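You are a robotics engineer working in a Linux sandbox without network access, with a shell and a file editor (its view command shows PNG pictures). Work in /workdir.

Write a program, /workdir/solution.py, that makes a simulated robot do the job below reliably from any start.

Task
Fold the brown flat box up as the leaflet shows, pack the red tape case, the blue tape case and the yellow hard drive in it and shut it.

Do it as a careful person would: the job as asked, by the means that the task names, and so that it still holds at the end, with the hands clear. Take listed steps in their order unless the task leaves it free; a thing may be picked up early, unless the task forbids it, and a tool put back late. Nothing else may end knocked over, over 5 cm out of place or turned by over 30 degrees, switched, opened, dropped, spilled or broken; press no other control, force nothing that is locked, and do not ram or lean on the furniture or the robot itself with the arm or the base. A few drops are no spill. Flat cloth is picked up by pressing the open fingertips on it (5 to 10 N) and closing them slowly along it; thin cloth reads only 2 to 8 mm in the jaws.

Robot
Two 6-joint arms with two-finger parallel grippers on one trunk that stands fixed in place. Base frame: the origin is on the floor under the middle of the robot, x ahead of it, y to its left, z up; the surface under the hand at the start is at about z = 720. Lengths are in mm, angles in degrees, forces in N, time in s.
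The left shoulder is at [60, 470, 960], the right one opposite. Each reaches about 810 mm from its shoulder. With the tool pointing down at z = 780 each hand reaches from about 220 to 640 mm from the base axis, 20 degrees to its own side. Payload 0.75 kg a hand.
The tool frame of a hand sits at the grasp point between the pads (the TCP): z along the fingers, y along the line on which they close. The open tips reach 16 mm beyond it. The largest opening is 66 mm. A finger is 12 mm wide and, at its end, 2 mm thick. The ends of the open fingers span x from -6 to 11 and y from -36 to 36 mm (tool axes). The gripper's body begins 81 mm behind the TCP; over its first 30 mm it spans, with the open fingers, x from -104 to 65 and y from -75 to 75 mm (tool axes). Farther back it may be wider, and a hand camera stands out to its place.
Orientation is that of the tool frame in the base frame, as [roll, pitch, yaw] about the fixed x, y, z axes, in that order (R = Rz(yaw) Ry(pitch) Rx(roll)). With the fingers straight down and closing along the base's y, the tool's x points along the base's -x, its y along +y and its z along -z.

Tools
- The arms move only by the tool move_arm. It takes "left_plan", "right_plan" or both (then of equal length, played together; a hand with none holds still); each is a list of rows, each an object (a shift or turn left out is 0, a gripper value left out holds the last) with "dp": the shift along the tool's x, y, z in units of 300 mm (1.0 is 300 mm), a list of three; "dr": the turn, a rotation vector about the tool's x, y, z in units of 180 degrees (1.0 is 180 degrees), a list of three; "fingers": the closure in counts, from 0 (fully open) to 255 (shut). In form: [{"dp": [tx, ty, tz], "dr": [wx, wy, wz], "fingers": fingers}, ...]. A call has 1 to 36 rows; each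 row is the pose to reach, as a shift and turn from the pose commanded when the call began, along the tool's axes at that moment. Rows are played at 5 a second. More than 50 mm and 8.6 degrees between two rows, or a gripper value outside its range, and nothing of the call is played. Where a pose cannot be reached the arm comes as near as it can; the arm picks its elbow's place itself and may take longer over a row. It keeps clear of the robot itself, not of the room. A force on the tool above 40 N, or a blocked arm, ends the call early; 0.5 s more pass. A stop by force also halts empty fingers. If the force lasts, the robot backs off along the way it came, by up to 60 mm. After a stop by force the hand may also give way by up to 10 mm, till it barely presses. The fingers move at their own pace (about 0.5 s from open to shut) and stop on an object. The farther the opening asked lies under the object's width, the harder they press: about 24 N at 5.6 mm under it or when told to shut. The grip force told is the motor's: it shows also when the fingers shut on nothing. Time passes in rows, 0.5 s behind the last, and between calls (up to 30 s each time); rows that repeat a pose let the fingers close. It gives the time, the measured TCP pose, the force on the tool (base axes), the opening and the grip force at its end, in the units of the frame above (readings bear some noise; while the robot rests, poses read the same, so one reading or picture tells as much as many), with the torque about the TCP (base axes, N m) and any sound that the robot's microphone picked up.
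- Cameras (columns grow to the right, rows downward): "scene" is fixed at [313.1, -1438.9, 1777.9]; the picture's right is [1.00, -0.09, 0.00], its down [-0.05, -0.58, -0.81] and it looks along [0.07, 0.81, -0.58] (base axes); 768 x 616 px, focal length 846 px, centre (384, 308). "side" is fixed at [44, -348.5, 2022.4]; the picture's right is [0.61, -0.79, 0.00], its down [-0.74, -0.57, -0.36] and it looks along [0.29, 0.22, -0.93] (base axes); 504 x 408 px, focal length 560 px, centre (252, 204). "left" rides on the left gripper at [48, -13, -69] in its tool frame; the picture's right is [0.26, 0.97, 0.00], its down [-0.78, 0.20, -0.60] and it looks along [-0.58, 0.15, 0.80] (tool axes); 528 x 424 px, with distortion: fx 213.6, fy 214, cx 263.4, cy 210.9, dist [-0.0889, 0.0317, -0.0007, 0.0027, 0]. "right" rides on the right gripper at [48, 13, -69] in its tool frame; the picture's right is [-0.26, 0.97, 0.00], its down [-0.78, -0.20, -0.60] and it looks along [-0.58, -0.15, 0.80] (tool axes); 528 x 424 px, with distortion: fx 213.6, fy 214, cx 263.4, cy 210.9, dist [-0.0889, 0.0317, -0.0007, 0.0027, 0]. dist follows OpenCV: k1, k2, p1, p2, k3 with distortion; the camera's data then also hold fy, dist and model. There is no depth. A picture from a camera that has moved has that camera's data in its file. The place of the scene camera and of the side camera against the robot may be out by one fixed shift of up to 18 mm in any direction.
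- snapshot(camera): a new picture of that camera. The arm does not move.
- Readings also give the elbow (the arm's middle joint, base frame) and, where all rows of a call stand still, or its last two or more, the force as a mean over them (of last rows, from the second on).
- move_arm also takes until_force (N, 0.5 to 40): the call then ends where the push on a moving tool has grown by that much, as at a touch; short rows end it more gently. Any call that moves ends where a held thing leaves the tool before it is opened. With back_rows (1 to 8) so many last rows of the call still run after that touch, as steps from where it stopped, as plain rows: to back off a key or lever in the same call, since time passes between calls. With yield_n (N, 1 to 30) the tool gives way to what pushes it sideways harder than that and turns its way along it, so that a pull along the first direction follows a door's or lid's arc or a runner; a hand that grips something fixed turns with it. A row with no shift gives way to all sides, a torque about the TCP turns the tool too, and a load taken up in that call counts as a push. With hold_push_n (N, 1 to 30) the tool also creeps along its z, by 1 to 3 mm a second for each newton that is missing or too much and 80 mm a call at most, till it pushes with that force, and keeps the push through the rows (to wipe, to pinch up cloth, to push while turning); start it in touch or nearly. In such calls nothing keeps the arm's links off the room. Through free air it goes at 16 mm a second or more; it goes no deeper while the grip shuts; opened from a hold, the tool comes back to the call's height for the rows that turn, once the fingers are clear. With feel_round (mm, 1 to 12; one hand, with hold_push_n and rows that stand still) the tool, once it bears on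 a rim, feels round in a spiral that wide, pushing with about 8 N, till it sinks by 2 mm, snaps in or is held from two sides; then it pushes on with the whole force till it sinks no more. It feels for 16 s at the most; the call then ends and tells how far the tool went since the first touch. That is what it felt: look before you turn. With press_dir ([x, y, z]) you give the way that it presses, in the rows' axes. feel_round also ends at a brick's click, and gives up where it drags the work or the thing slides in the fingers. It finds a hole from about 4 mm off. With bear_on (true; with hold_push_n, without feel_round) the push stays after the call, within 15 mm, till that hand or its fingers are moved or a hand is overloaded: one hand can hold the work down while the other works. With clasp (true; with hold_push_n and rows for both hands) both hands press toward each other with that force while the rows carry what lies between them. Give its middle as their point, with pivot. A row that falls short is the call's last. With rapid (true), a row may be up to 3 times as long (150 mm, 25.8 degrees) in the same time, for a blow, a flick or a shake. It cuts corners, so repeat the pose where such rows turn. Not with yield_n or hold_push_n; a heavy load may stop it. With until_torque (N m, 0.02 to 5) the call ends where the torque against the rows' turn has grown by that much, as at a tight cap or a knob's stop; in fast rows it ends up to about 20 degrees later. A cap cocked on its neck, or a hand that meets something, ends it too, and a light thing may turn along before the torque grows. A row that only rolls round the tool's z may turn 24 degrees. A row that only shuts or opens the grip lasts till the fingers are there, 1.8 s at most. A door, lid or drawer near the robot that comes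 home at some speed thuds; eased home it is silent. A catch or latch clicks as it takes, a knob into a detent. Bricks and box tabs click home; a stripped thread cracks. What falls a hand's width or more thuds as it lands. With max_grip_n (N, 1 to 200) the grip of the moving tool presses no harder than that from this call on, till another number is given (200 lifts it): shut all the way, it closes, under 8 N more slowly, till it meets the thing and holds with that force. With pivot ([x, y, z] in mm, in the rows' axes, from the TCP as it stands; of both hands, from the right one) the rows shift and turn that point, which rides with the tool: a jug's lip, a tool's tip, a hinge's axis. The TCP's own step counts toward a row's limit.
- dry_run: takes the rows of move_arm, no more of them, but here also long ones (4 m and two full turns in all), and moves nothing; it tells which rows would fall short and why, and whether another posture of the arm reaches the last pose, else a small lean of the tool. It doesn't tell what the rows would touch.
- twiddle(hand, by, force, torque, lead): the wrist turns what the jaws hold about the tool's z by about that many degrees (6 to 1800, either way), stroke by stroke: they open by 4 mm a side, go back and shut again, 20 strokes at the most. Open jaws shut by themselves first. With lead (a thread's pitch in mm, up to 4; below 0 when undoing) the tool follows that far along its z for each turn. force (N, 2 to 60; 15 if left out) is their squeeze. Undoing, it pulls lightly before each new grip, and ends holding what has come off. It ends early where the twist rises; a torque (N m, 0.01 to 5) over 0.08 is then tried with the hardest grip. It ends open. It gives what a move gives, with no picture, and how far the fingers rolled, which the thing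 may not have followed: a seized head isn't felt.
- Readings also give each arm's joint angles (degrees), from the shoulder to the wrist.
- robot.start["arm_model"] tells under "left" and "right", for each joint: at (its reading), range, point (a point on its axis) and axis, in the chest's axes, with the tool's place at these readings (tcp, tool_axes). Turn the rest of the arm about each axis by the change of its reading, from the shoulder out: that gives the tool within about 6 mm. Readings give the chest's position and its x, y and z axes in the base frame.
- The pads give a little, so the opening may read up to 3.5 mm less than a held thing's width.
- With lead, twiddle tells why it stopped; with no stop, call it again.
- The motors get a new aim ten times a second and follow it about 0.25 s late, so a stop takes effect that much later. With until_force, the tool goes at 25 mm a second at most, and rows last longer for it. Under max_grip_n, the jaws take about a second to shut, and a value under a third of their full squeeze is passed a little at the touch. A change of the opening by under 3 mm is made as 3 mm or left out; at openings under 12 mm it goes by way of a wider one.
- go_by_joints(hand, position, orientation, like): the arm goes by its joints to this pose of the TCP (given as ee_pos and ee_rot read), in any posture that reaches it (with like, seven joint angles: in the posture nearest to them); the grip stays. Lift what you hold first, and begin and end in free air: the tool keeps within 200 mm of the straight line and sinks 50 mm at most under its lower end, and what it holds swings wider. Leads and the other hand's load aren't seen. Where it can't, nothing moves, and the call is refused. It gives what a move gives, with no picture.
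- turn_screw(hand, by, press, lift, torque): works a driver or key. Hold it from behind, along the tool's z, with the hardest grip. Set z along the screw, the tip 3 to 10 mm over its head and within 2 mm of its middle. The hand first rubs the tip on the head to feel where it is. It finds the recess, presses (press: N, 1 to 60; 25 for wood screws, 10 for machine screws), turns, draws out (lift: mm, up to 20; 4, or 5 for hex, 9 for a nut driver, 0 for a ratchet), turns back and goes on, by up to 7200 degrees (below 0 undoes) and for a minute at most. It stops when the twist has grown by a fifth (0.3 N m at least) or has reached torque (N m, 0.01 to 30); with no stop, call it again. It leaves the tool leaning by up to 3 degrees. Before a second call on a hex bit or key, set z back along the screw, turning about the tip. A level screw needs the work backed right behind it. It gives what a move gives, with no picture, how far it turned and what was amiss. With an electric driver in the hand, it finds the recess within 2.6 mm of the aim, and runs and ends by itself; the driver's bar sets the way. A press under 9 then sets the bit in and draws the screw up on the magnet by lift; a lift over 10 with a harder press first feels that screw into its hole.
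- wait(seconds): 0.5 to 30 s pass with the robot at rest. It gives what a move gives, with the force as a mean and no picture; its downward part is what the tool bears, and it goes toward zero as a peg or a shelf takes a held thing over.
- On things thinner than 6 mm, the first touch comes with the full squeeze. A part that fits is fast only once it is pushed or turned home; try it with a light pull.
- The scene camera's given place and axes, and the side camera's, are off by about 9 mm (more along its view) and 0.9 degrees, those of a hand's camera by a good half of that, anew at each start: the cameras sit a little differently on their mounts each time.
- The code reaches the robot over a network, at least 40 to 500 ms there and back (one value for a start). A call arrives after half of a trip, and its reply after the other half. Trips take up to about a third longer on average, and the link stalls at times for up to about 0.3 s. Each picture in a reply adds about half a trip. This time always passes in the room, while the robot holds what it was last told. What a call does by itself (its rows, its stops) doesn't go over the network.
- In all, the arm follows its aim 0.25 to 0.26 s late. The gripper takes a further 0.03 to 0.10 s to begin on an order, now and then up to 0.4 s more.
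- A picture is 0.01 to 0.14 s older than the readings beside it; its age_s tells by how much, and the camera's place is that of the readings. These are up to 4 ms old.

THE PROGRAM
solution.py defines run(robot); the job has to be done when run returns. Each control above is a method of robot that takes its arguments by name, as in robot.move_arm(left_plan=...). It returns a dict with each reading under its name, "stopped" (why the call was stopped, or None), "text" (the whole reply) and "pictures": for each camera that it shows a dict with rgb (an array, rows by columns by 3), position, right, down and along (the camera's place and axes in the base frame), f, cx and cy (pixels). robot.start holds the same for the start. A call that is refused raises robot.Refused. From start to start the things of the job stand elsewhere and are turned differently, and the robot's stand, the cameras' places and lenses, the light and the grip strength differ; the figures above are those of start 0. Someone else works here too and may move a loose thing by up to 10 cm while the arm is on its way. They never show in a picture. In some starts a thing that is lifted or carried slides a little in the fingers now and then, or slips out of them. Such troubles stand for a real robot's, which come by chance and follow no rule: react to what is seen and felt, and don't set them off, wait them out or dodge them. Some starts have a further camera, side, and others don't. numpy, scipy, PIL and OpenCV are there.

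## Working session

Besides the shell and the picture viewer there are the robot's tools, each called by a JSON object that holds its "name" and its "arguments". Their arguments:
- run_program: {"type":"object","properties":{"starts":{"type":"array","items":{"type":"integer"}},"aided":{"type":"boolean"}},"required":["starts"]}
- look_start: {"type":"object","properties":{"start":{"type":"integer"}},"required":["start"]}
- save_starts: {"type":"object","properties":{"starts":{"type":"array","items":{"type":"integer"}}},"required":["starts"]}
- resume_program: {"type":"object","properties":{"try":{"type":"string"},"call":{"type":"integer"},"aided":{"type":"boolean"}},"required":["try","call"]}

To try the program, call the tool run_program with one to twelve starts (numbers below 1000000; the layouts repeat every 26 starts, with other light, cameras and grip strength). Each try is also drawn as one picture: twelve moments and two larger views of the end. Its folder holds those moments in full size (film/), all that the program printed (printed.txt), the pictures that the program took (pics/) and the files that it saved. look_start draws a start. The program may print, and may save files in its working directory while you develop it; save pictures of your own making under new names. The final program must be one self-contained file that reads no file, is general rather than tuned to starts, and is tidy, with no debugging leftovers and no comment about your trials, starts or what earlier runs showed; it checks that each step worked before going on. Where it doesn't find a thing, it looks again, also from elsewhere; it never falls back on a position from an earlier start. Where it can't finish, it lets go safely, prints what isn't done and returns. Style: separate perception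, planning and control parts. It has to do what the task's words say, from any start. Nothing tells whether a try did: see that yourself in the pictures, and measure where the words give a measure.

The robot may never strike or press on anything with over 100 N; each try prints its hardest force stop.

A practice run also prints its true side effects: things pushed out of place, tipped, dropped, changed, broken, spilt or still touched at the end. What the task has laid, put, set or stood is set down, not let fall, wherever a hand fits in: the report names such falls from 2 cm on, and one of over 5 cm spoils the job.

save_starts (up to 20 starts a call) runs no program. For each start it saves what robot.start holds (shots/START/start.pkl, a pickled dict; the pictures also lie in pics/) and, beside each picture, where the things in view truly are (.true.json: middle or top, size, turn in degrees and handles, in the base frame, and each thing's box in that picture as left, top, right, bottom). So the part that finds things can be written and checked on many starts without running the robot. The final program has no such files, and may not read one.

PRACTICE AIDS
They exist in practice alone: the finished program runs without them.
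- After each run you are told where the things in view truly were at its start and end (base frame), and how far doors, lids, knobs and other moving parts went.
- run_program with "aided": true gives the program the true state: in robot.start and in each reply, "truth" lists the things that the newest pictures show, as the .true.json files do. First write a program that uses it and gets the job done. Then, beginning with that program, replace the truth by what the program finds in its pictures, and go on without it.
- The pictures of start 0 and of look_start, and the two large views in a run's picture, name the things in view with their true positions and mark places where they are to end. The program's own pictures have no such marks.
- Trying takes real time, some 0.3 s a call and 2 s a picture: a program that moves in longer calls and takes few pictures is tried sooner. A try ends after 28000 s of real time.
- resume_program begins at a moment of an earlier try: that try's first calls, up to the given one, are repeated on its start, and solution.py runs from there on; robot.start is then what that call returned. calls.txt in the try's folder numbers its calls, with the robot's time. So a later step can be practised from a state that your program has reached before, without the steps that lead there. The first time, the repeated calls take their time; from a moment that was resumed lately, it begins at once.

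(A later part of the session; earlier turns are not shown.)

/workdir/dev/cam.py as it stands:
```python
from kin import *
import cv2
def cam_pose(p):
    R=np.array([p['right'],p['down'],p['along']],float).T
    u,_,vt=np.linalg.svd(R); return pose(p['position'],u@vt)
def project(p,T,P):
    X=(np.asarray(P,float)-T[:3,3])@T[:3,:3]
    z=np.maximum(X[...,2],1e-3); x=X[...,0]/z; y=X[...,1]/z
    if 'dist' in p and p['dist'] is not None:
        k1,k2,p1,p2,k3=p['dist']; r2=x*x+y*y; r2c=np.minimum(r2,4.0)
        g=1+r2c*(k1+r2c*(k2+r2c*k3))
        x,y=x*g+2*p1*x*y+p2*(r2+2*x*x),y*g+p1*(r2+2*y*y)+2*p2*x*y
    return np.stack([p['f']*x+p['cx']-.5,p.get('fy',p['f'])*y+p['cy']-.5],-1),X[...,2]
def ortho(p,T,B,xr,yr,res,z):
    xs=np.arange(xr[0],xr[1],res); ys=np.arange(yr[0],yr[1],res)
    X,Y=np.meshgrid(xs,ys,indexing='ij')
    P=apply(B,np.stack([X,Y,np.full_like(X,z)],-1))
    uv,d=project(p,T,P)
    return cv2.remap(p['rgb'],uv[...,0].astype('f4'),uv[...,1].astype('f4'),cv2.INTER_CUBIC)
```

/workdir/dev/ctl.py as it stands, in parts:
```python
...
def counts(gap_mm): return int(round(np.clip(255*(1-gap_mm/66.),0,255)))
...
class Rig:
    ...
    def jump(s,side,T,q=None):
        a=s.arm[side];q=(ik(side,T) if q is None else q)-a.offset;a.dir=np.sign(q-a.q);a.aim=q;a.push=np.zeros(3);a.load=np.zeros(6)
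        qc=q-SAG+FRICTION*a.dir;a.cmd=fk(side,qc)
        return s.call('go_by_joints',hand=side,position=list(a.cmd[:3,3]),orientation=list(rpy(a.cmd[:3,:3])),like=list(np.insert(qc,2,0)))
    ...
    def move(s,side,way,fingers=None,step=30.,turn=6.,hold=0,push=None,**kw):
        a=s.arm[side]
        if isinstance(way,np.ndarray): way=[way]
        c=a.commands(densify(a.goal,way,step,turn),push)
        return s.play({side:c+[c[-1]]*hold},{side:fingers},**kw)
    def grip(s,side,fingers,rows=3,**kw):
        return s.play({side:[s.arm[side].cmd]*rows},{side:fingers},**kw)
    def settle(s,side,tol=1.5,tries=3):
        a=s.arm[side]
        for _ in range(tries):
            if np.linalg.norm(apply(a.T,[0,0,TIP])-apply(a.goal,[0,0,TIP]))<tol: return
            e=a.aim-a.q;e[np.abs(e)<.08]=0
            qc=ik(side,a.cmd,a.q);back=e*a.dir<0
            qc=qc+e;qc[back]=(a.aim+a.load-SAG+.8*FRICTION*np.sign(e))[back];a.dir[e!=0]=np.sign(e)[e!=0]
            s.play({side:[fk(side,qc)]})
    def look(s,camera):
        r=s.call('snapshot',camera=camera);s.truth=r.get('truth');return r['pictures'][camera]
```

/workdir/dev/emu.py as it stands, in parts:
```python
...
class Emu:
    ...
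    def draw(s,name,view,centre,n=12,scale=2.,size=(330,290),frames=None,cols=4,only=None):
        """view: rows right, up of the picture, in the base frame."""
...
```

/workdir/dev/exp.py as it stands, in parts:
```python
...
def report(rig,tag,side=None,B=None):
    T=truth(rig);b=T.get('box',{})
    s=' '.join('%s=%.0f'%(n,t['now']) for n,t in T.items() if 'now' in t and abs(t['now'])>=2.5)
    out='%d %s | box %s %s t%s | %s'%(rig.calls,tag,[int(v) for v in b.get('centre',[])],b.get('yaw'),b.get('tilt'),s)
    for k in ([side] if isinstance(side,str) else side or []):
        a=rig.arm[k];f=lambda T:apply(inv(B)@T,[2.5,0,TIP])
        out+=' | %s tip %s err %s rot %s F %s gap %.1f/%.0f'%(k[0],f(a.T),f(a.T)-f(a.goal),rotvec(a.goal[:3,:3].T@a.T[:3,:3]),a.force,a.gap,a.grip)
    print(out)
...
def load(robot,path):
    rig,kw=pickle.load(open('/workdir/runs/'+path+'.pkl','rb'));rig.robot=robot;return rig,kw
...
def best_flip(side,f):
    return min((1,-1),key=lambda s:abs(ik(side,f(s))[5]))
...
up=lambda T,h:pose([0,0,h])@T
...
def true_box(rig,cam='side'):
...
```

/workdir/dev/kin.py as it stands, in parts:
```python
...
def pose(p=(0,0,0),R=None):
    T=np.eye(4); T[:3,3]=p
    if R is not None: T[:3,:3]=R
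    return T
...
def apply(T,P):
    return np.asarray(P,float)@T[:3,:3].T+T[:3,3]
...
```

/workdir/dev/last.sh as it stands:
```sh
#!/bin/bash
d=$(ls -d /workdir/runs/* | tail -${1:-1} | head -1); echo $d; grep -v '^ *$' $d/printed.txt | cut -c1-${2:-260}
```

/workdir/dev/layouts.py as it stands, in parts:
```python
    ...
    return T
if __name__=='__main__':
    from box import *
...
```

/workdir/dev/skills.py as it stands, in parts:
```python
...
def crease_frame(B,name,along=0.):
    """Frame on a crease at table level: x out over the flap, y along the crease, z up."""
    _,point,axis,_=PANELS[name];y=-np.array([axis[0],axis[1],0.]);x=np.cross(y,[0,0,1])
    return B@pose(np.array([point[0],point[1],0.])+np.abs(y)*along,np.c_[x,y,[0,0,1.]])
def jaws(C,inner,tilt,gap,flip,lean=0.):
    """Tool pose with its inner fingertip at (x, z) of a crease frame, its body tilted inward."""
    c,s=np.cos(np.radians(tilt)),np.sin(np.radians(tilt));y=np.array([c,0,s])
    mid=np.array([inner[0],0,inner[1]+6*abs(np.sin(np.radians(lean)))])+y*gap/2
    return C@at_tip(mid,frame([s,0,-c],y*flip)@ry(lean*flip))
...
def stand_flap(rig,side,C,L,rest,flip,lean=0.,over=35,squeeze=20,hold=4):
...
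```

```bash
cd /workdir; dev/last.sh 1 230
```

```text
/workdir/runs/016_start17
--- sideR
42 shut | box [398, -77, 721] -178.0 t0 |  | r tip [18.3  0.4  1.7] err [-1.   0.4  0.2] rot [-0.  -0.1 -0.1] F [-0.4 -0.2 19.2] gap 50.9/8
43 roll | box [398, -77, 721] -178.0 t0 | sideR=44 | r tip [12.6  0.6 17.3] err [0.1 0.6 0.5] rot [ 0.4  0.3 -0.2] F [-6.  -5.4 21.1] gap 46.6/7
46 rest | box [408, -75, 721] -178.0 t0 | sideR=14 | r tip [19.4 -0.8 62.4] err [ 2.3 -0.8 -3.2] rot [-0.1  0.2 -0.2] F [ 0.7  0.1 -2.6] gap 49.6/0
53 shut | box [409, -76, 721] -179.0 t0 | sideR=15 | r tip [22.6 -1.2  4.7] err [ 0.3 -1.2  1.2] rot [ 0.1 -0.1 -0.2] F [-3.2 -3.5 10.5] gap 34.4/17
54 stood | box [433, -75, 729] -179.0 t3 | sideR=41 | r tip [ 0.2 -1.4 37. ] err [ 0.2 -1.4  0.9] rot [-0.   0.  -0.1] F [-3.3 -4.6  0.3] gap 9.8/17
55 over | box [412, -76, 721] -179.0 t0 | sideR=122 | r tip [-24.   -0.1  32.3] err [-4.2 -0.1  2.5] rot [ 0.8 -0.5 -0.2] F [-1.4 -3.   8.1] gap 1.9/33
58 rest | box [410, -75, 721] -179.0 t0 | sideR=64 | r tip [ 6.4 -0.4 80.1] err [ 1.5 -0.4 -2.7] rot [-0.3  0.1 -0.3] F [-0.1  0.1 -1.6] gap 39.8/0
67 flat | box [412, -74, 721] -179.0 t0 | sideR=146 fearR=-21 bearR=-21 | r tip [-29.4  -1.7  12.9] err [ 3.7 -1.7  6.5] rot [ 0.   0.  -0.4] F [-2.  -0.9 20.7] gap 16.0/6
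68 back | box [412, -74, 721] -179.0 t0 | sideR=112 fearR=-7 bearR=-7 | r tip [-26.8  -1.5  16.4] err [-3.2 -1.5  1.2] rot [ 0.5 -0.4 -0.3] F [7.6 7.6 6.3] gap 42.1/0
70 rest | box [416, -73, 721] -179.0 t0 | sideR=81 bearR=-7 fearR=-7 | r tip [-21.    0.   65.2] err [ 2.6  0.  -7. ] rot [-0.2  0.6 -0. ] F [ 3.4  3.6 -2.6] gap 62.2/0
saved sideR at call 70
--- sideL
Traceback (most recent call last):
  File "/workdir/dev/exp.py", line 30, in run
    try: main(robot)
         ~~~~^^^^^^^
  File "solution.py", line 8, in run
    C=cf();flip=best_flip(R,lambda s:jaws(C,[0,3],0,50,s));rig.jump(R,up(jaws(C,[0,3],0,50,flip),90))
                ~~~~~~~~~^^^^^^^^^^^^^^^^^^^^^^^^^^^^^^^^^
  File "/workdir/dev/exp.py", line 40, in best_flip
    return min((1,-1),key=lambda s:abs(ik(side,f(s))[5]))
  File "/workdir/dev/exp.py", line 40, in <lambda>
    return min((1,-1),key=lambda s:abs(ik(side,f(s))[5]))
                                       ~~~~~~~~~~~~~^^^
TypeError: 'NoneType' object is not subscriptable
```

```bash
cd /workdir/dev; cat > t_ortho.py <<'EOF'
import pickle,sys
from box import *
tiles=[]
for n in range(26):
    s=pickle.load(open('/workdir/shots/%d/start.pkl'%n,'rb'));ims=[]
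    for k in ('scene','side'):
        p=s['pictures'][k];im=ortho(p,cam_pose(p),np.eye(4),(120,880),(-900,520),4.2,720).astype('f4');ims.append(im/np.percentile(im[im>0],90)*190)
    im=np.maximum(*ims);im=(np.clip(im/255,0,1)**.7*255).astype('u1')[::-1,::-1,::-1].copy()
    for k in SIGN: cv2.circle(im,(int((520-SHOULDER[k][1])/4.2),int((880-60)/4.2)),int(590/4.2),(0,255,0),1)
    cv2.putText(im,str(n),(3,15),0,.5,(0,255,255),2);tiles.append(im)
tiles+=[tiles[0]*0]*4
cv2.imwrite('/workdir/viz/a.png',np.vstack([np.hstack(tiles[i:i+5]) for i in range(0,30,5)]))
EOF
python3 t_ortho.py
```

```text
(no output)
```

View /workdir/viz/a.png

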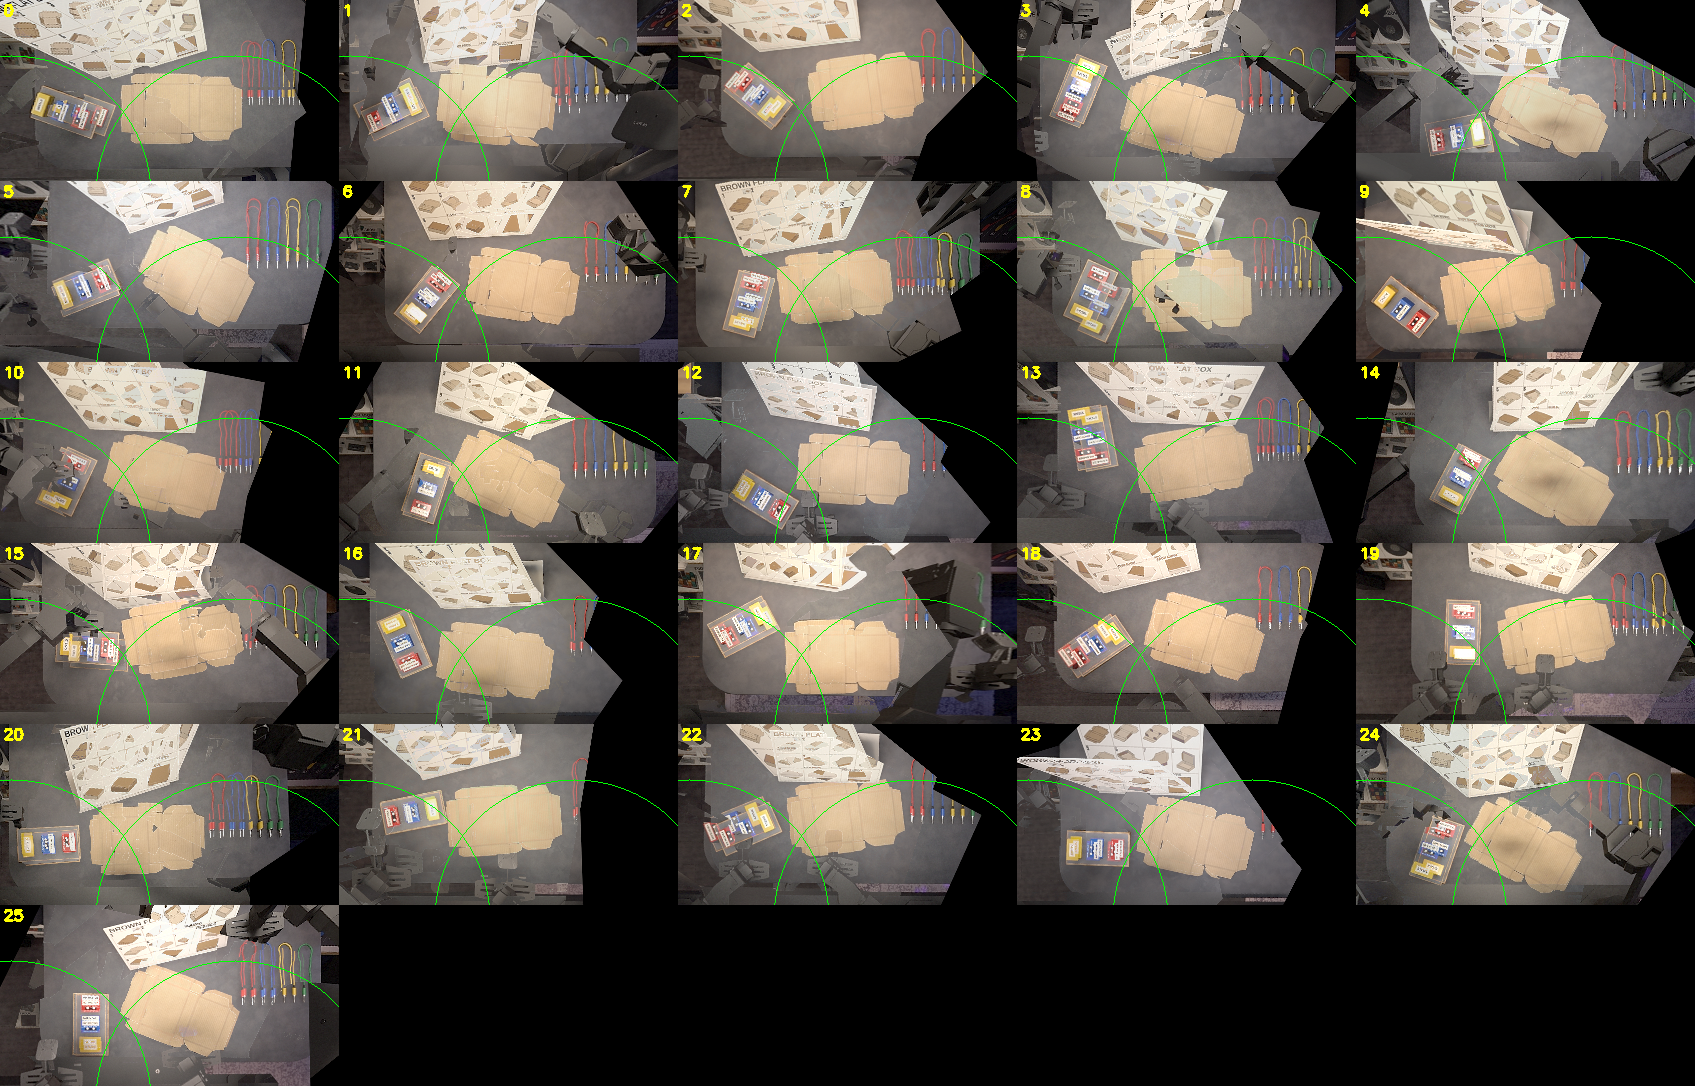

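```bash
cd /workdir/dev
cat > e2.py <<'EOF'
from skills import *
from emu import Emu
import time
def roll_points(f,t,i):
    d=lambda a:np.array([np.cos(np.radians(a)),np.sin(np.radians(a))])
    T=np.array([0,1.5])+42.9*d(f);I=T+6.9*d(f+t);return T,I,d(f+t+i),d(f+t+i-90)
def close_front(rig,side,C,rest,flip,tilt0=-20,r=34,lead=1.,sq=3,knots=None):
    A=rig.arm[side];f0,t0,i0=rest;way=[];G=[]
    for s in np.linspace(0,1,16):
        f=f0+(90-f0)*min(1,s*lead);tot=sum(rest)+(270-sum(rest))*s;T,I,e,n=roll_points(f,(tot-f)/2,(tot-f)/2)
        a=I+e*(r+(30-r)*s)+1.5*n;tilt=tilt0*(1-s);y=np.array([np.cos(np.radians(tilt)),np.sin(np.radians(tilt))])
        g=max((T-a)@y,(I-a)@y)+1.5+(6 if s==0 else -sq*0);way.append(jaws(C,a,tilt,g,flip));G.append(g-sq*(s>0))
    rig.move(side,up(way[0],40),fingers=counts(G[0]));rig.move(side,up(way[0],4));rig.settle(side);rig.robot.frames=[]
    rig.move(side,way,fingers=[counts(g) for g in G],turn=9,step=40,hold=2);report(rig,'closed',side,C)
    rig.grip(side,255,rows=3);report(rig,'squeezed',side,C)
if __name__=='__main__':
    ang=dict(front=50,top=50,inner=53,sideR=82,sideL=82,fearR=82,fearL=82,bearR=82,bearL=82)
    for kw in (dict(),dict(lead=1.5),dict(lead=2.5),dict(tilt0=-30,lead=1.5),dict(tilt0=0,lead=1.5)):
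        robot=Emu((380,-180,-178),angles=ang);robot.film=True;rig=Rig(robot);R='right';A=rig.arm[R]
        C=crease_frame(true_box(rig),'front');flip=best_flip(R,lambda s:jaws(C,[0,3],0,50,s));rig.jump(R,up(jaws(C,[0,3],0,50,flip),120))
        print(kw);close_front(rig,R,C,(50,50,53),flip,**kw);print(robot.latched,robot.peak)
        if kw==dict(lead=1.5): robot.draw('a',[C[:3,0],[0,0,1]],apply(C,[0,0,50]),n=15,cols=5,size=(280,260),only=('floor','front','top','inner','fearR'))
EOF
python3 e2.py | sed 's/bear[RL]=[-0-9]* //g' | cut -c1-240
```

```text
{}
5 closed | box [387, -201, 769] -177.4 t38 | front=43 top=55 inner=59 sideR=82 fearR=82 sideL=82 fearL=82 | r tip [ 4.7 -4.5 30.9] err [ 8.1 -4.5 16.5] rot [-1.8 -1.3  0.1] F [-0.5  1.2  2.7] gap 6.8/1
6 squeezed | box [387, -218, 721] -177.5 t0 | front=50 top=50 inner=53 sideR=82 fearR=82 sideL=82 fearL=82 | r tip [ 2.4 -4.3 29.7] err [ 5.8 -4.3 15.3] rot [-1.5 -1.1  0.2] F [0. 0. 0.] gap -1.6/19
False 25.357738691744572
{'lead': 1.5}
5 closed | box [386, -202, 764] -177.9 t34 | front=42 top=56 inner=59 back=-3 sideR=82 fearR=82 sideL=82 fearL=82 | r tip [ 5.1 -5.1 32.5] err [ 8.5 -5.1 18.1] rot [-1.8 -1.5 -0. ] F [-0.7  1.2  3.1] gap 6.8/1
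6 squeezed | box [387, -215, 721] -178.1 t0 | front=49 top=50 inner=53 sideR=82 fearR=82 sideL=82 fearL=82 | r tip [ 2.7 -4.8 31.3] err [ 6.1 -4.8 16.9] rot [-1.6 -1.3  0.1] F [0. 0. 0.] gap -1.6/19
False 27.092895565465298
{'lead': 2.5}
5 closed | box [386, -224, 721] -178.3 t0 | front=48 top=50 inner=53 sideR=82 fearR=82 sideL=82 fearL=82 | r tip [ 1.1 -3.9 27.4] err [ 4.5 -3.9 13. ] rot [-1.2 -1.   0.1] F [0. 0. 0.] gap 7.0/0
6 squeezed | box [386, -224, 721] -178.3 t0 | front=48 top=50 inner=53 sideR=82 fearR=82 sideL=82 fearL=82 | r tip [ 1.1 -3.9 27.4] err [ 4.5 -3.9 13. ] rot [-1.2 -1.   0.1] F [0. 0. 0.] gap -1.6/19
False 24.909476693243423
{'tilt0': -30, 'lead': 1.5}
5 closed | box [388, -224, 731] -176.8 t7 | front=29 top=50 inner=53 back=-3 sideR=82 fearR=82 sideL=82 fearL=82 | r tip [ 2.  -3.7 25.9] err [ 5.4 -3.7 11.5] rot [-1.1 -1.  -0. ] F [-0.3  0.6  2.4] gap 6.9/0
6 squeezed | box [388, -225, 721] -176.8 t0 | front=38 top=50 inner=53 sideR=82 fearR=82 sideL=82 fearL=82 | r tip [ 0.4 -3.2 25. ] err [ 3.8 -3.2 10.6] rot [-1.  -0.8  0.1] F [0. 0. 0.] gap -1.6/19
False 26.09433551234126
{'tilt0': 0, 'lead': 1.5}
5 closed | box [391, -167, 721] -178.1 t0 | front=53 top=57 inner=66 sideR=90 fearR=87 sideL=91 fearL=88 | r tip [  5.2 -11.8  45.7] err [  8.6 -11.8  31.3] rot [-1.9 -2.2 -0. ] F [-4.8 -7.3 29.3] gap 7.7/3
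6 squeezed | box [391, -166, 725] -178.1 t2 | front=49 top=59 inner=65 back=-3 sideR=90 fearR=87 sideL=91 fearL=88 | r tip [  8.7 -12.7  46.1] err [ 12.2 -12.7  31.7] rot [-2.4 -2.6 -0.1] F [-2.8 -4.9 27.4] gap -1.6/18
False 39.925619337405095
```

View /workdir/viz/a.png

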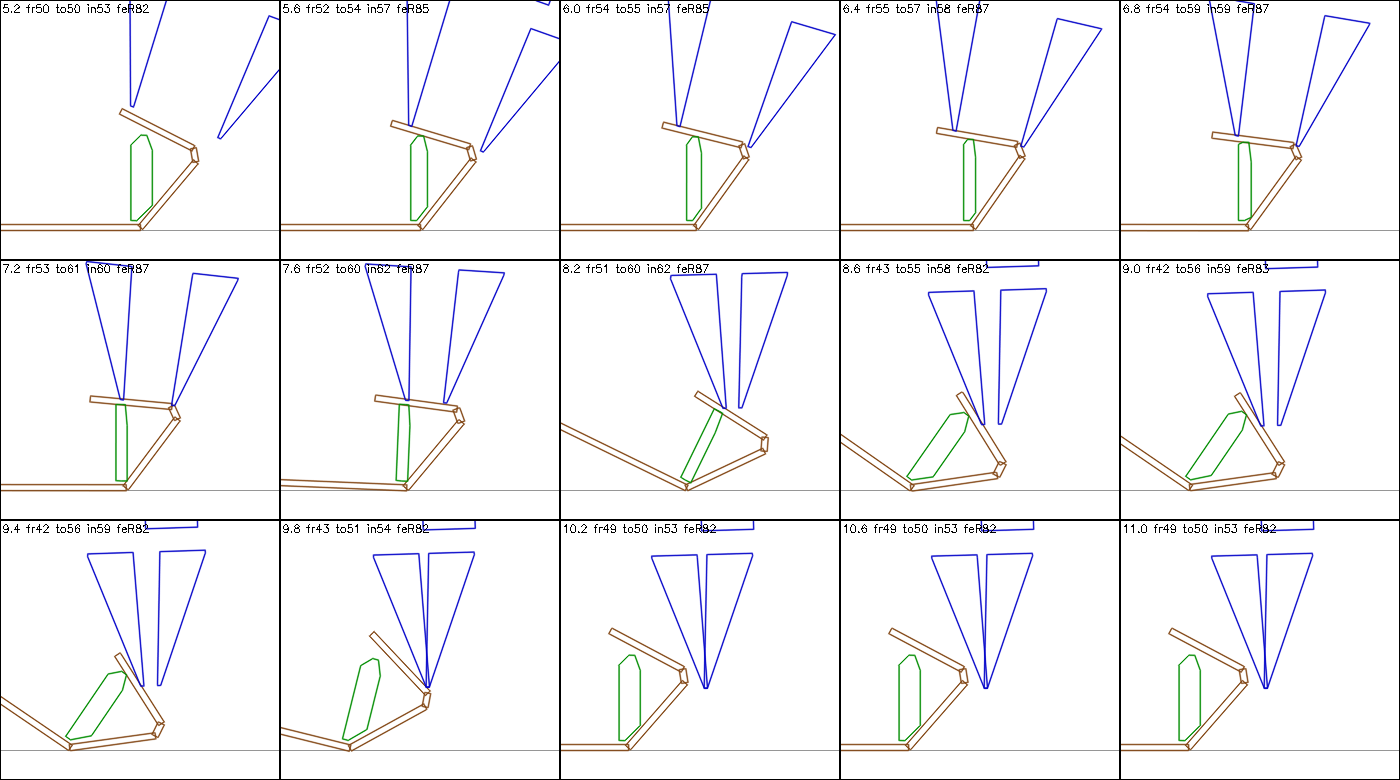

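```bash
cd /workdir/dev; cat > e2.py <<'EOF'
from skills import *
from emu import Emu
import time
d=lambda a:np.array([np.cos(np.radians(a)),np.sin(np.radians(a))])
def roll_points(f,t,i):
    T=np.array([0,1.5])+42.9*d(f);I=T+6.9*d(f+t);return T,I,I+40.7*d(f+t+i)
def held(C,E,tilt,h,g,flip): return jaws(C,E-h*d(tilt+90),tilt,g,flip)
def close_front(rig,side,C,rest,flip,t0=-30,t1=42,t2=-10,h=8,sq=12,push=4):
    A=rig.arm[side];T,I,E=roll_points(*rest);g=(I-E)@d(t0)+3;tot0=sum(rest)
    P=held(C,E-5*d(t0),t0,h,g+10,flip)
    rig.move(side,P@pose([0,0,-35]),fingers=counts(g+10));rig.move(side,P);rig.settle(side);rig.robot.frames=[]
    rig.grip(side,255,rows=2,max_grip_n=25);report(rig,'grip',side,C);way=[]
    for s in np.linspace(0,1,14)[1:]:
        tot=tot0+(t1-t0)*s;f=rest[0]+(86-rest[0])*min(1,s*1.2);T,I,E=roll_points(f,(tot-f)/2,(tot-f)/2);way.append(held(C,E,t0+(t1-t0)*s,h,g,flip))
    rig.move(side,way,turn=8,hold=1);report(rig,'rolled',side,C)
    rig.grip(side,255,rows=1,max_grip_n=sq)
    way=[held(C,E,t,h,(np.array([1.5,45])-E)@d(t),flip) for t in np.linspace(t1,t2,10)[1:]]
    rig.move(side,way,turn=8,hold=1,push=[0,0,-push]);report(rig,'unrolled',side,C)
    rig.grip(side,255,rows=2,max_grip_n=200);report(rig,'squeezed',side,C)
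    rig.move(side,jaws(C,[-8.5,8],0,10,flip),turn=3,step=3,hold=2);report(rig,'up',side,C)
if __name__=='__main__':
    ang=dict(front=50,top=50,inner=53,sideR=82,sideL=82,fearR=82,fearL=82,bearR=82,bearL=82)
    for i,kw in enumerate((dict(),dict(t0=-40),dict(h=3),dict(sq=25,t0=-35,h=5))):
        robot=Emu((380,-180,-178),angles=ang);robot.film=True;rig=Rig(robot);R='right';A=rig.arm[R]
        C=crease_frame(true_box(rig),'front');flip=best_flip(R,lambda s:jaws(C,[0,3],0,50,s));rig.jump(R,up(jaws(C,[0,3],0,50,flip),120))
        print(kw)
        try: close_front(rig,R,C,(50,50,53),flip,**kw);print(robot.latched,robot.peak)
        except ValueError as e: print(e)
        if i==0: robot.draw('a',[C[:3,0],[0,0,1]],apply(C,[0,0,50]),n=20,cols=5,size=(280,260),only=('floor','front','top','inner','fearR'))
EOF
sed -i 's/Emu((380,-180/Emu((350,-250/' e2.py
python3 e2.py | sed 's/bear[RL]=[-0-9]* //g' | cut -c1-240
```

```text
{}
5 grip | box [350, -253, 723] -178.0 t0 | front=46 top=45 inner=64 sideR=82 fearR=82 sideL=82 fearL=82 | r tip [ 5.  -0.  41.4] err [-0.  -0.  -0.4] rot [-0. -0.  0.] F [-0.   0.  -0.5] gap 44.4/25
6 rolled | box [350, -252, 722] -178.3 t0 | front=84 top=60 inner=82 sideR=89 fearR=89 sideL=89 fearL=89 | r tip [-10.1  -0.8  27.8] err [ 0.4 -0.8  0.8] rot [-0.1 -0.1  0.1] F [0.5 0.2 0.9] gap 41.9/25
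8 unrolled | box [351, -299, 724] -178.0 t2 | front=20 top=49 inner=36 back=-3 sideR=82 fearR=82 sideL=82 fearL=82 | r tip [-15.   -0.6  10.4] err [ 4.4 -0.6  2.4] rot [-0.6 -0.4 -0.1] F [-0.6  2.5  5.9] gap 15.0/12
9 squeezed | box [350, -300, 724] -178.0 t2 | front=20 top=60 inner=16 back=-3 sideR=82 fearR=82 sideL=82 fearL=82 | r tip [-13.3  -0.8  11.9] err [ 6.2 -0.8  3.9] rot [-0.4 -0.5 -0.2] F [-3.7  2.1 14.9] gap 8.8/33
10 up | box [347, -294, 724] -178.0 t2 | front=13 top=67 inner=18 back=-3 sideR=82 fearR=82 sideL=82 fearL=82 | r tip [-1.2 -0.3  9.9] err [ 2.3 -0.3  1.9] rot [-0.3 -0.2 -0.1] F [-0.1  3.   6.4] gap 3.4/33
False 20.887051744337416
{'t0': -40}
5 grip | box [350, -254, 723] -178.0 t0 | front=45 top=45 inner=64 sideR=82 fearR=82 sideL=82 fearL=82 | r tip [ 1.3 -0.1 39.7] err [ 0.  -0.1 -0.1] rot [-0. -0.  0.] F [-0.  -0.  -0.5] gap 44.0/25
6 rolled | box [350, -251, 722] -178.4 t0 | front=87 top=65 inner=87 sideR=89 fearR=89 sideL=89 fearL=89 | r tip [-5.3 -0.8 22.4] err [ 0.3 -0.8  0.8] rot [-0.1 -0.1  0.1] F [0.6 0.3 1.1] gap 41.1/25
8 unrolled | box [351, -249, 721] -177.9 t0 | front=61 top=56 inner=65 sideR=90 fearR=88 sideL=90 fearL=88 | r tip [-3.6 -2.7 13.7] err [13.6 -2.7 10.3] rot [-1.8 -1.2 -0.1] F [-3.7  4.6 14.3] gap 42.5/12
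9 squeezed | box [351, -250, 721] -177.5 t0 | front=61 top=50 inner=72 sideR=90 fearR=88 sideL=90 fearL=88 | r tip [-4.2 -2.  13.5] err [13.  -2.  10.1] rot [-1.5 -1.2 -0.5] F [-7.2  5.3 21.9] gap 41.2/33
10 up | box [352, -250, 721] -178.0 t0 | front=66 top=47 inner=75 sideR=90 fearR=88 sideL=91 fearL=88 | r tip [-3.4 -3.8 12.9] err [ 0.1 -3.8  4.9] rot [-0.4 -0.5 -0.1] F [ 3.4 -3.  10.5] gap 41.0/33
False 24.53446578472362
{'h': 3}
5 grip | box [350, -252, 722] -177.9 t0 | front=47 top=46 inner=62 sideR=82 fearR=82 sideL=82 fearL=82 | r tip [ 7.4 -0.1 45.8] err [-0.1 -0.1 -0.3] rot [-0. -0.  0.] F [ 0.1 -0.3 -0.4] gap 44.7/25
6 rolled | box [350, -252, 721] -178.2 t0 | front=85 top=61 inner=82 sideR=89 fearR=89 sideL=89 fearL=89 | r tip [-13.5  -0.6  31.4] err [ 0.3 -0.6  0.7] rot [-0.1 -0.1  0.1] F [0.4 0.3 0.9] gap 42.5/25
8 unrolled | box [350, -295, 724] -177.9 t2 | front=31 top=48 inner=25 sideR=82 fearR=82 sideL=82 fearL=82 | r tip [-15.5   0.4  14.4] err [3.1 0.4 1.5] rot [-0.3 -0.2 -0.1] F [-1.1  1.7  6. ] gap 14.2/12
9 squeezed | box [348, -292, 722] -177.7 t1 | front=33 top=46 inner=20 sideR=82 fearR=82 sideL=82 fearL=82 | r tip [-12.1   0.5  16.6] err [6.5 0.5 3.6] rot [-0.2 -0.4 -0.5] F [-4.1  6.6 19.9] gap 11.1/33
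10 up | box [344, -283, 724] -178.3 t2 | front=26 top=65 inner=17 back=-3 sideR=82 fearR=82 sideL=82 fearL=82 | r tip [ 2.4 -0.9 15.9] err [ 5.9 -0.9  7.9] rot [-1.  -0.5  0.1] F [ 1.2 -2.1  7. ] gap 9.2/33
False 21.865889487163777
{'sq': 25, 't0': -35, 'h': 5}
5 grip | box [350, -253, 723] -178.0 t0 | front=46 top=45 inner=64 sideR=82 fearR=82 sideL=82 fearL=82 | r tip [ 5.  -0.  42.7] err [-0.  -0.  -0.4] rot [-0. -0. -0.] F [ 0.   0.  -0.5] gap 44.6/25
6 rolled | box [350, -251, 722] -178.2 t0 | front=86 top=63 inner=85 sideR=89 fearR=89 sideL=89 fearL=89 | r tip [-9.8 -0.6 27.3] err [ 0.4 -0.6  0.8] rot [-0.1 -0.1  0.1] F [0.5 0.4 1.1] gap 42.1/25
8 unrolled | box [350, -235, 792] -178.2 t66 | front=88 top=70 inner=94 sideR=89 fearR=89 sideL=89 fearL=89 | r tip [-11.1  -2.4  13.3] err [ 6.8 -2.4  4.8] rot [-0.8 -0.7  0. ] F [-1.7  2.1  7.8] gap 41.0/25
9 squeezed | box [348, -237, 792] 179.5 t66 | front=88 top=69 inner=97 sideR=88 fearR=89 sideL=89 fearL=89 | r tip [-13.3  -1.8  11.3] err [ 4.5 -1.8  2.7] rot [-0.4 -0.4  0.3] F [-0.9 -0.4  5.8] gap 40.8/33
10 up | box [345, -236, 787] 175.5 t59 | front=88 top=69 inner=100 sideR=88 fearR=89 sideL=89 fearL=89 | r tip [-4.4 -1.1 12.8] err [-0.9 -1.1  4.8] rot [-0.1  0.   0.8] F [-3.3 -2.8 13.8] gap 41.7/33
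False 22.93545902708544
```

View /workdir/viz/a.png

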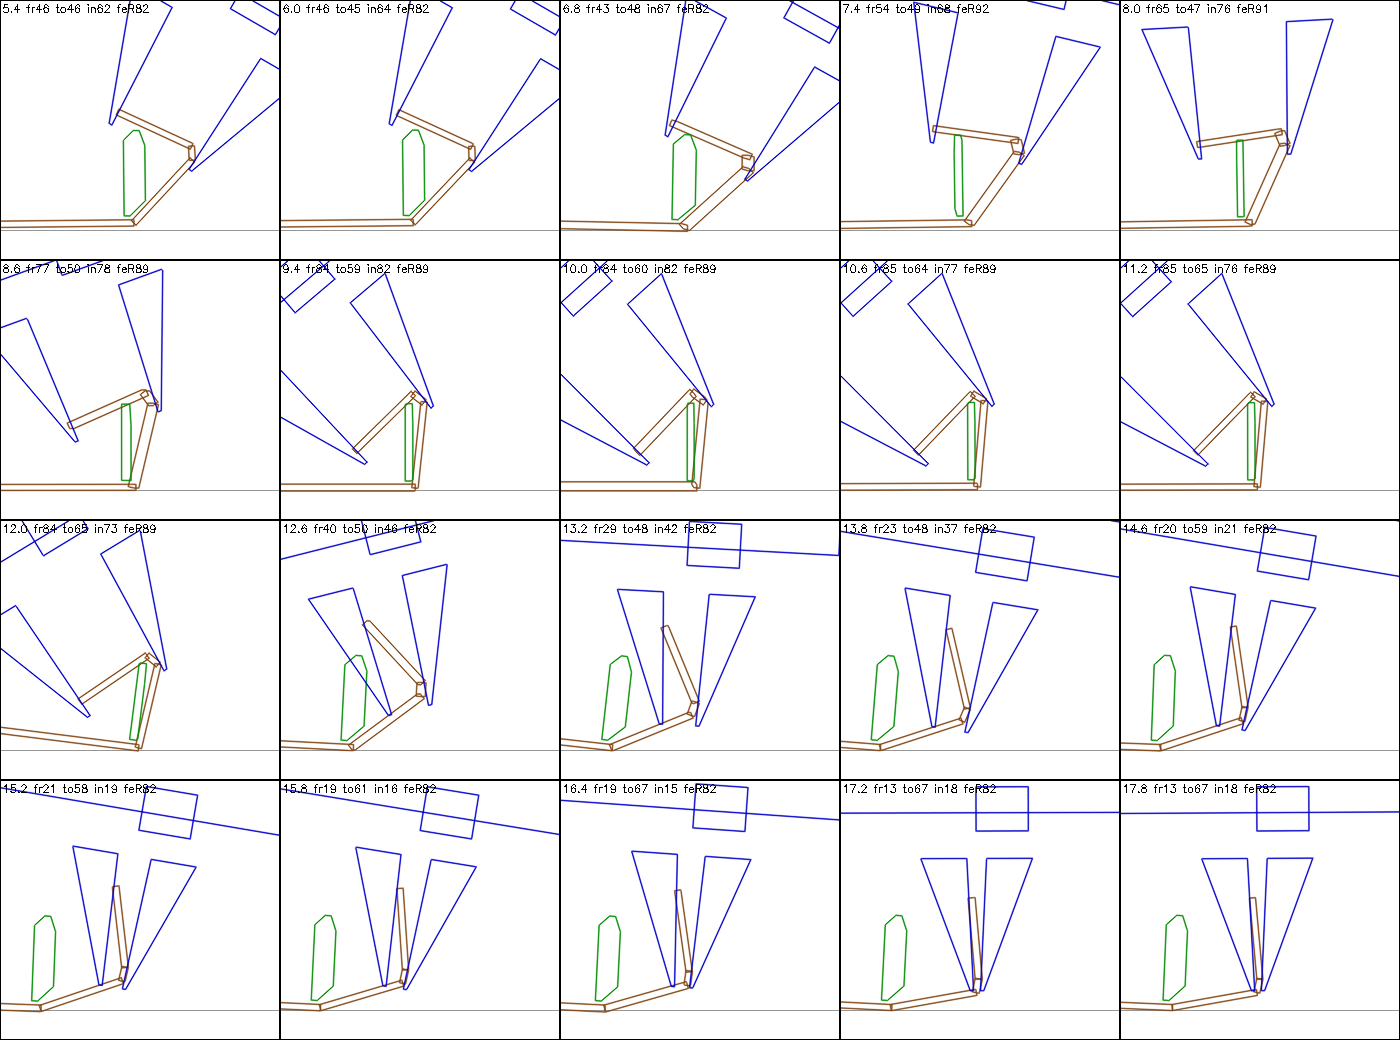

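```bash
cd /workdir/dev; cat > e2.py <<'EOF'
from skills import *
from emu import Emu
import time,exp
d=lambda a:np.array([np.cos(np.radians(a)),np.sin(np.radians(a))])
def roll_points(f,t,i):
    T=np.array([0,1.5])+42.9*d(f);I=T+6.9*d(f+t);return T,I,I+40.7*d(f+t+i)
def held(C,E,tilt,h,g,flip): return jaws(C,E-h*d(tilt+90),tilt,g,flip)
def close_front(rig,side,C,rest,flip,t0=-40,t1=50,t2=0,h=7,sq=10,push=15,report=report):
    A=rig.arm[side];T,I,E=roll_points(*rest);g=(T-E)@d(t0)+1.5;tot0=sum(rest)
    P=held(C,E-5*d(t0),t0,h,g+10,flip)
    rig.move(side,P@pose([0,0,-35]),fingers=counts(g+10));rig.move(side,P);rig.settle(side);rig.robot.frames=[]
    rig.grip(side,255,rows=2,max_grip_n=25);report(rig,'grip',side,C);way=[];g=A.gap
    for s in np.linspace(0,1,14)[1:]:
        tot=tot0+(t1-t0)*s;f=rest[0]+(88-rest[0])*min(1,s*1.2);T,I,E=roll_points(f,(tot-f)/2,(tot-f)/2);way.append(held(C,E,t0+(t1-t0)*s,h,g,flip))
    rig.move(side,way,turn=8);report(rig,'rolled',side,C)
    a=E-h*d(t1+90);a[1]=CARD
    rig.move(side,[jaws(C,a,t1,g,flip)]*2,push=[0,0,-push],max_grip_n=sq,fingers=255);report(rig,'planted',side,C)
    way=[]
    for t in np.linspace(t1,t2,12)[1:]:
        a[0]=max(a[0],np.interp(t,[0,30,t1],[-8.5,-14,a[0]]));way.append(jaws(C,a,t,(np.array([1.5,45])-a)@d(t),flip))
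    rig.move(side,way,turn=8,hold=1);report(rig,'unrolled',side,C)
    rig.move(side,jaws(C,[-8.5,3],0,10,flip),push=[0,0,-4],fingers=255,hold=3,max_grip_n=200);report(rig,'squeezed',side,C)
ang=dict(front=50,top=50,inner=53,sideR=82,sideL=82,fearR=82,fearL=82,bearR=82,bearL=82)
if __name__=='__main__':
    for i,kw in enumerate((dict(),dict(t0=-33),dict(h=10),dict(sq=20,push=20))):
        robot=Emu((350,-250,-178),angles=ang);robot.film=True;rig=Rig(robot);R='right';A=rig.arm[R]
        C=crease_frame(true_box(rig),'front');flip=best_flip(R,lambda s:jaws(C,[0,3],0,50,s));rig.jump(R,up(jaws(C,[0,3],0,50,flip),120))
        print(kw)
        try: close_front(rig,R,C,(50,50,53),flip,**kw);print(robot.latched,robot.peak)
        except ValueError as e: print(e)
        if i==0: robot.draw('a',[C[:3,0],[0,0,1]],apply(C,[0,0,50]),n=20,cols=5,size=(280,240),only=('floor','front','top','inner','fearR'))
EOF
python3 e2.py | sed 's/[bf]ear[RL]=[-0-9]* //g;s/side[RL]=[-0-9]* //g' | cut -c1-240
```

```text
{}
5 grip | box [350, -252, 723] -178.0 t0 | front=46 top=45 inner=64 | r tip [ 3.5 -0.1 39.2] err [ 0.1 -0.1 -0.1] rot [-0. -0.  0.] F [ 0.  -0.  -0.5] gap 44.1/25
6 rolled | box [349, -251, 722] -178.4 t0 | front=88 top=69 inner=90 | r tip [-4.  -0.7 22.8] err [ 0.2 -0.7  0.6] rot [-0.  -0.1  0.1] F [0.5 0.2 1.1] gap 40.9/25
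7 planted | box [347, -265, 721] -177.4 t0 | front=69 top=59 inner=50 | r tip [-2.4  2.7 21.2] err [1.7 2.7 1.4] rot [-0.3  0.5 -0.7] F [-5.6 -0.1 26.7] gap 37.8/10
STOP 8 force limit in row 7
8 unrolled | box [345, -263, 722] -176.8 t0 | front=45 top=58 inner=53 | r tip [ 7.4  6.3 14.7] err [0. 0. 0.] rot [0. 0. 0.] F [-4.6 -5.5 21. ] gap 34.7/10
STOP 9 force limit in row 7
9 squeezed | box [348, -257, 722] -177.2 t0 | front=45 top=46 inner=22 | r tip [18.  -2.4 21.5] err [0. 0. 0.] rot [0. 0. 0.] F [-4.4 -3.2 20.5] gap 12.7/33
False 43.154016019848996
{'t0': -33}
5 grip | box [350, -252, 722] -178.0 t0 | front=46 top=45 inner=64 | r tip [ 5.9  0.  40.7] err [ 0.   0.  -0.4] rot [-0. -0. -0.] F [ 0.   0.  -0.5] gap 44.4/25
6 rolled | box [349, -252, 722] -178.5 t0 | front=86 top=64 inner=86 | r tip [-8.  -0.6 25.9] err [ 0.2 -0.6  0.7] rot [-0.1 -0.1  0.1] F [0.5 0.3 1. ] gap 41.5/25
7 planted | box [349, -271, 721] -177.8 t0 | front=63 top=59 inner=50 | r tip [-6.8  1.  24.3] err [1.4 1.  4.3] rot [-0.5  0.1 -0.4] F [-4.6 -0.4 25.3] gap 35.3/10
8 unrolled | box [342, -265, 757] -179.9 t28 | front=42 top=58 inner=53 back=-3 | r tip [4.8 2.7 5.5] err [8.3 2.7 2.5] rot [-0.8 -0.1 -0.1] F [-3.2  5.7 16.3] gap 33.4/10
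9 squeezed | box [347, -273, 740] -178.5 t14 | front=41 top=62 inner=22 back=-3 | r tip [ 7.1 -1.4 15.5] err [10.6 -1.4 12.5] rot [-1.2 -0.8  0.1] F [-9.2 -0.3 23.2] gap 12.6/33
False 35.24154218054972
{'h': 10}
5 grip | box [350, -252, 723] -178.0 t0 | front=46 top=45 inner=64 | r tip [ 1.5 -0.1 36.9] err [ 0.1 -0.1 -0.1] rot [-0. -0.  0.] F [ 0.  -0.  -0.5] gap 43.8/25
6 rolled | box [350, -251, 722] -178.5 t0 | front=88 top=68 inner=90 | r tip [-1.5 -1.1 21.5] err [ 0.4 -1.1  1.4] rot [-0.1 -0.2  0.2] F [0.8 0.1 2. ] gap 40.4/25
7 planted | box [349, -253, 721] -178.5 t0 | front=87 top=70 inner=89 | r tip [-2.9 -0.1 19.5] err [-1.  -0.1 -0.3] rot [-0.1 -0.   0.2] F [-1.8 -3.8 23.5] gap 40.9/10
8 unrolled | box [348, -236, 772] -178.1 t41 | front=87 top=66 inner=92 | r tip [ 6.1 -0.1 12.2] err [ 9.6 -0.1  9.2] rot [-1.2 -0.5  0.1] F [-5.9  1.6 27.1] gap 39.8/10
9 squeezed | box [351, -239, 769] -177.4 t39 | front=87 top=63 inner=95 | r tip [ 3.7 -1.7 12.6] err [ 7.2 -1.7  9.6] rot [-0.8 -0.7 -0.5] F [-3.3 -0.4 10.5] gap 38.8/33
False 38.33127861985694
{'sq': 20, 'push': 20}
5 grip | box [350, -252, 723] -178.0 t0 | front=46 top=45 inner=64 | r tip [ 3.5 -0.1 39.2] err [ 0.1 -0.1 -0.1] rot [-0. -0.  0.] F [ 0.  -0.  -0.5] gap 44.1/25
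6 rolled | box [349, -251, 722] -178.4 t0 | front=88 top=69 inner=90 | r tip [-4.  -0.7 22.8] err [ 0.2 -0.7  0.6] rot [-0.  -0.1  0.1] F [0.5 0.2 1.1] gap 40.9/25
7 planted | box [348, -252, 721] -178.2 t0 | front=88 top=74 inner=85 | r tip [-4.5  0.8 20.9] err [-0.4  0.8  1.1] rot [-0.1  0.1  0. ] F [-3.8 -0.9 27.7] gap 41.6/20
STOP 8 force limit in row 7
8 unrolled | box [340, -244, 752] -179.3 t24 | front=88 top=70 inner=93 back=-3 | r tip [ 7.2  8.1 16.9] err [0. 0. 0.] rot [0. 0. 0.] F [-1.2 -0.7  3.3] gap 40.2/20
9 squeezed | box [352, -233, 775] -177.8 t44 | front=88 top=68 inner=96 | r tip [ 7.9 -4.4 12.1] err [11.4 -4.4  9.1] rot [-1.6 -1.3 -0.2] F [-3.1  4.2 13.2] gap 38.8/33
False 45.58292461347094
```

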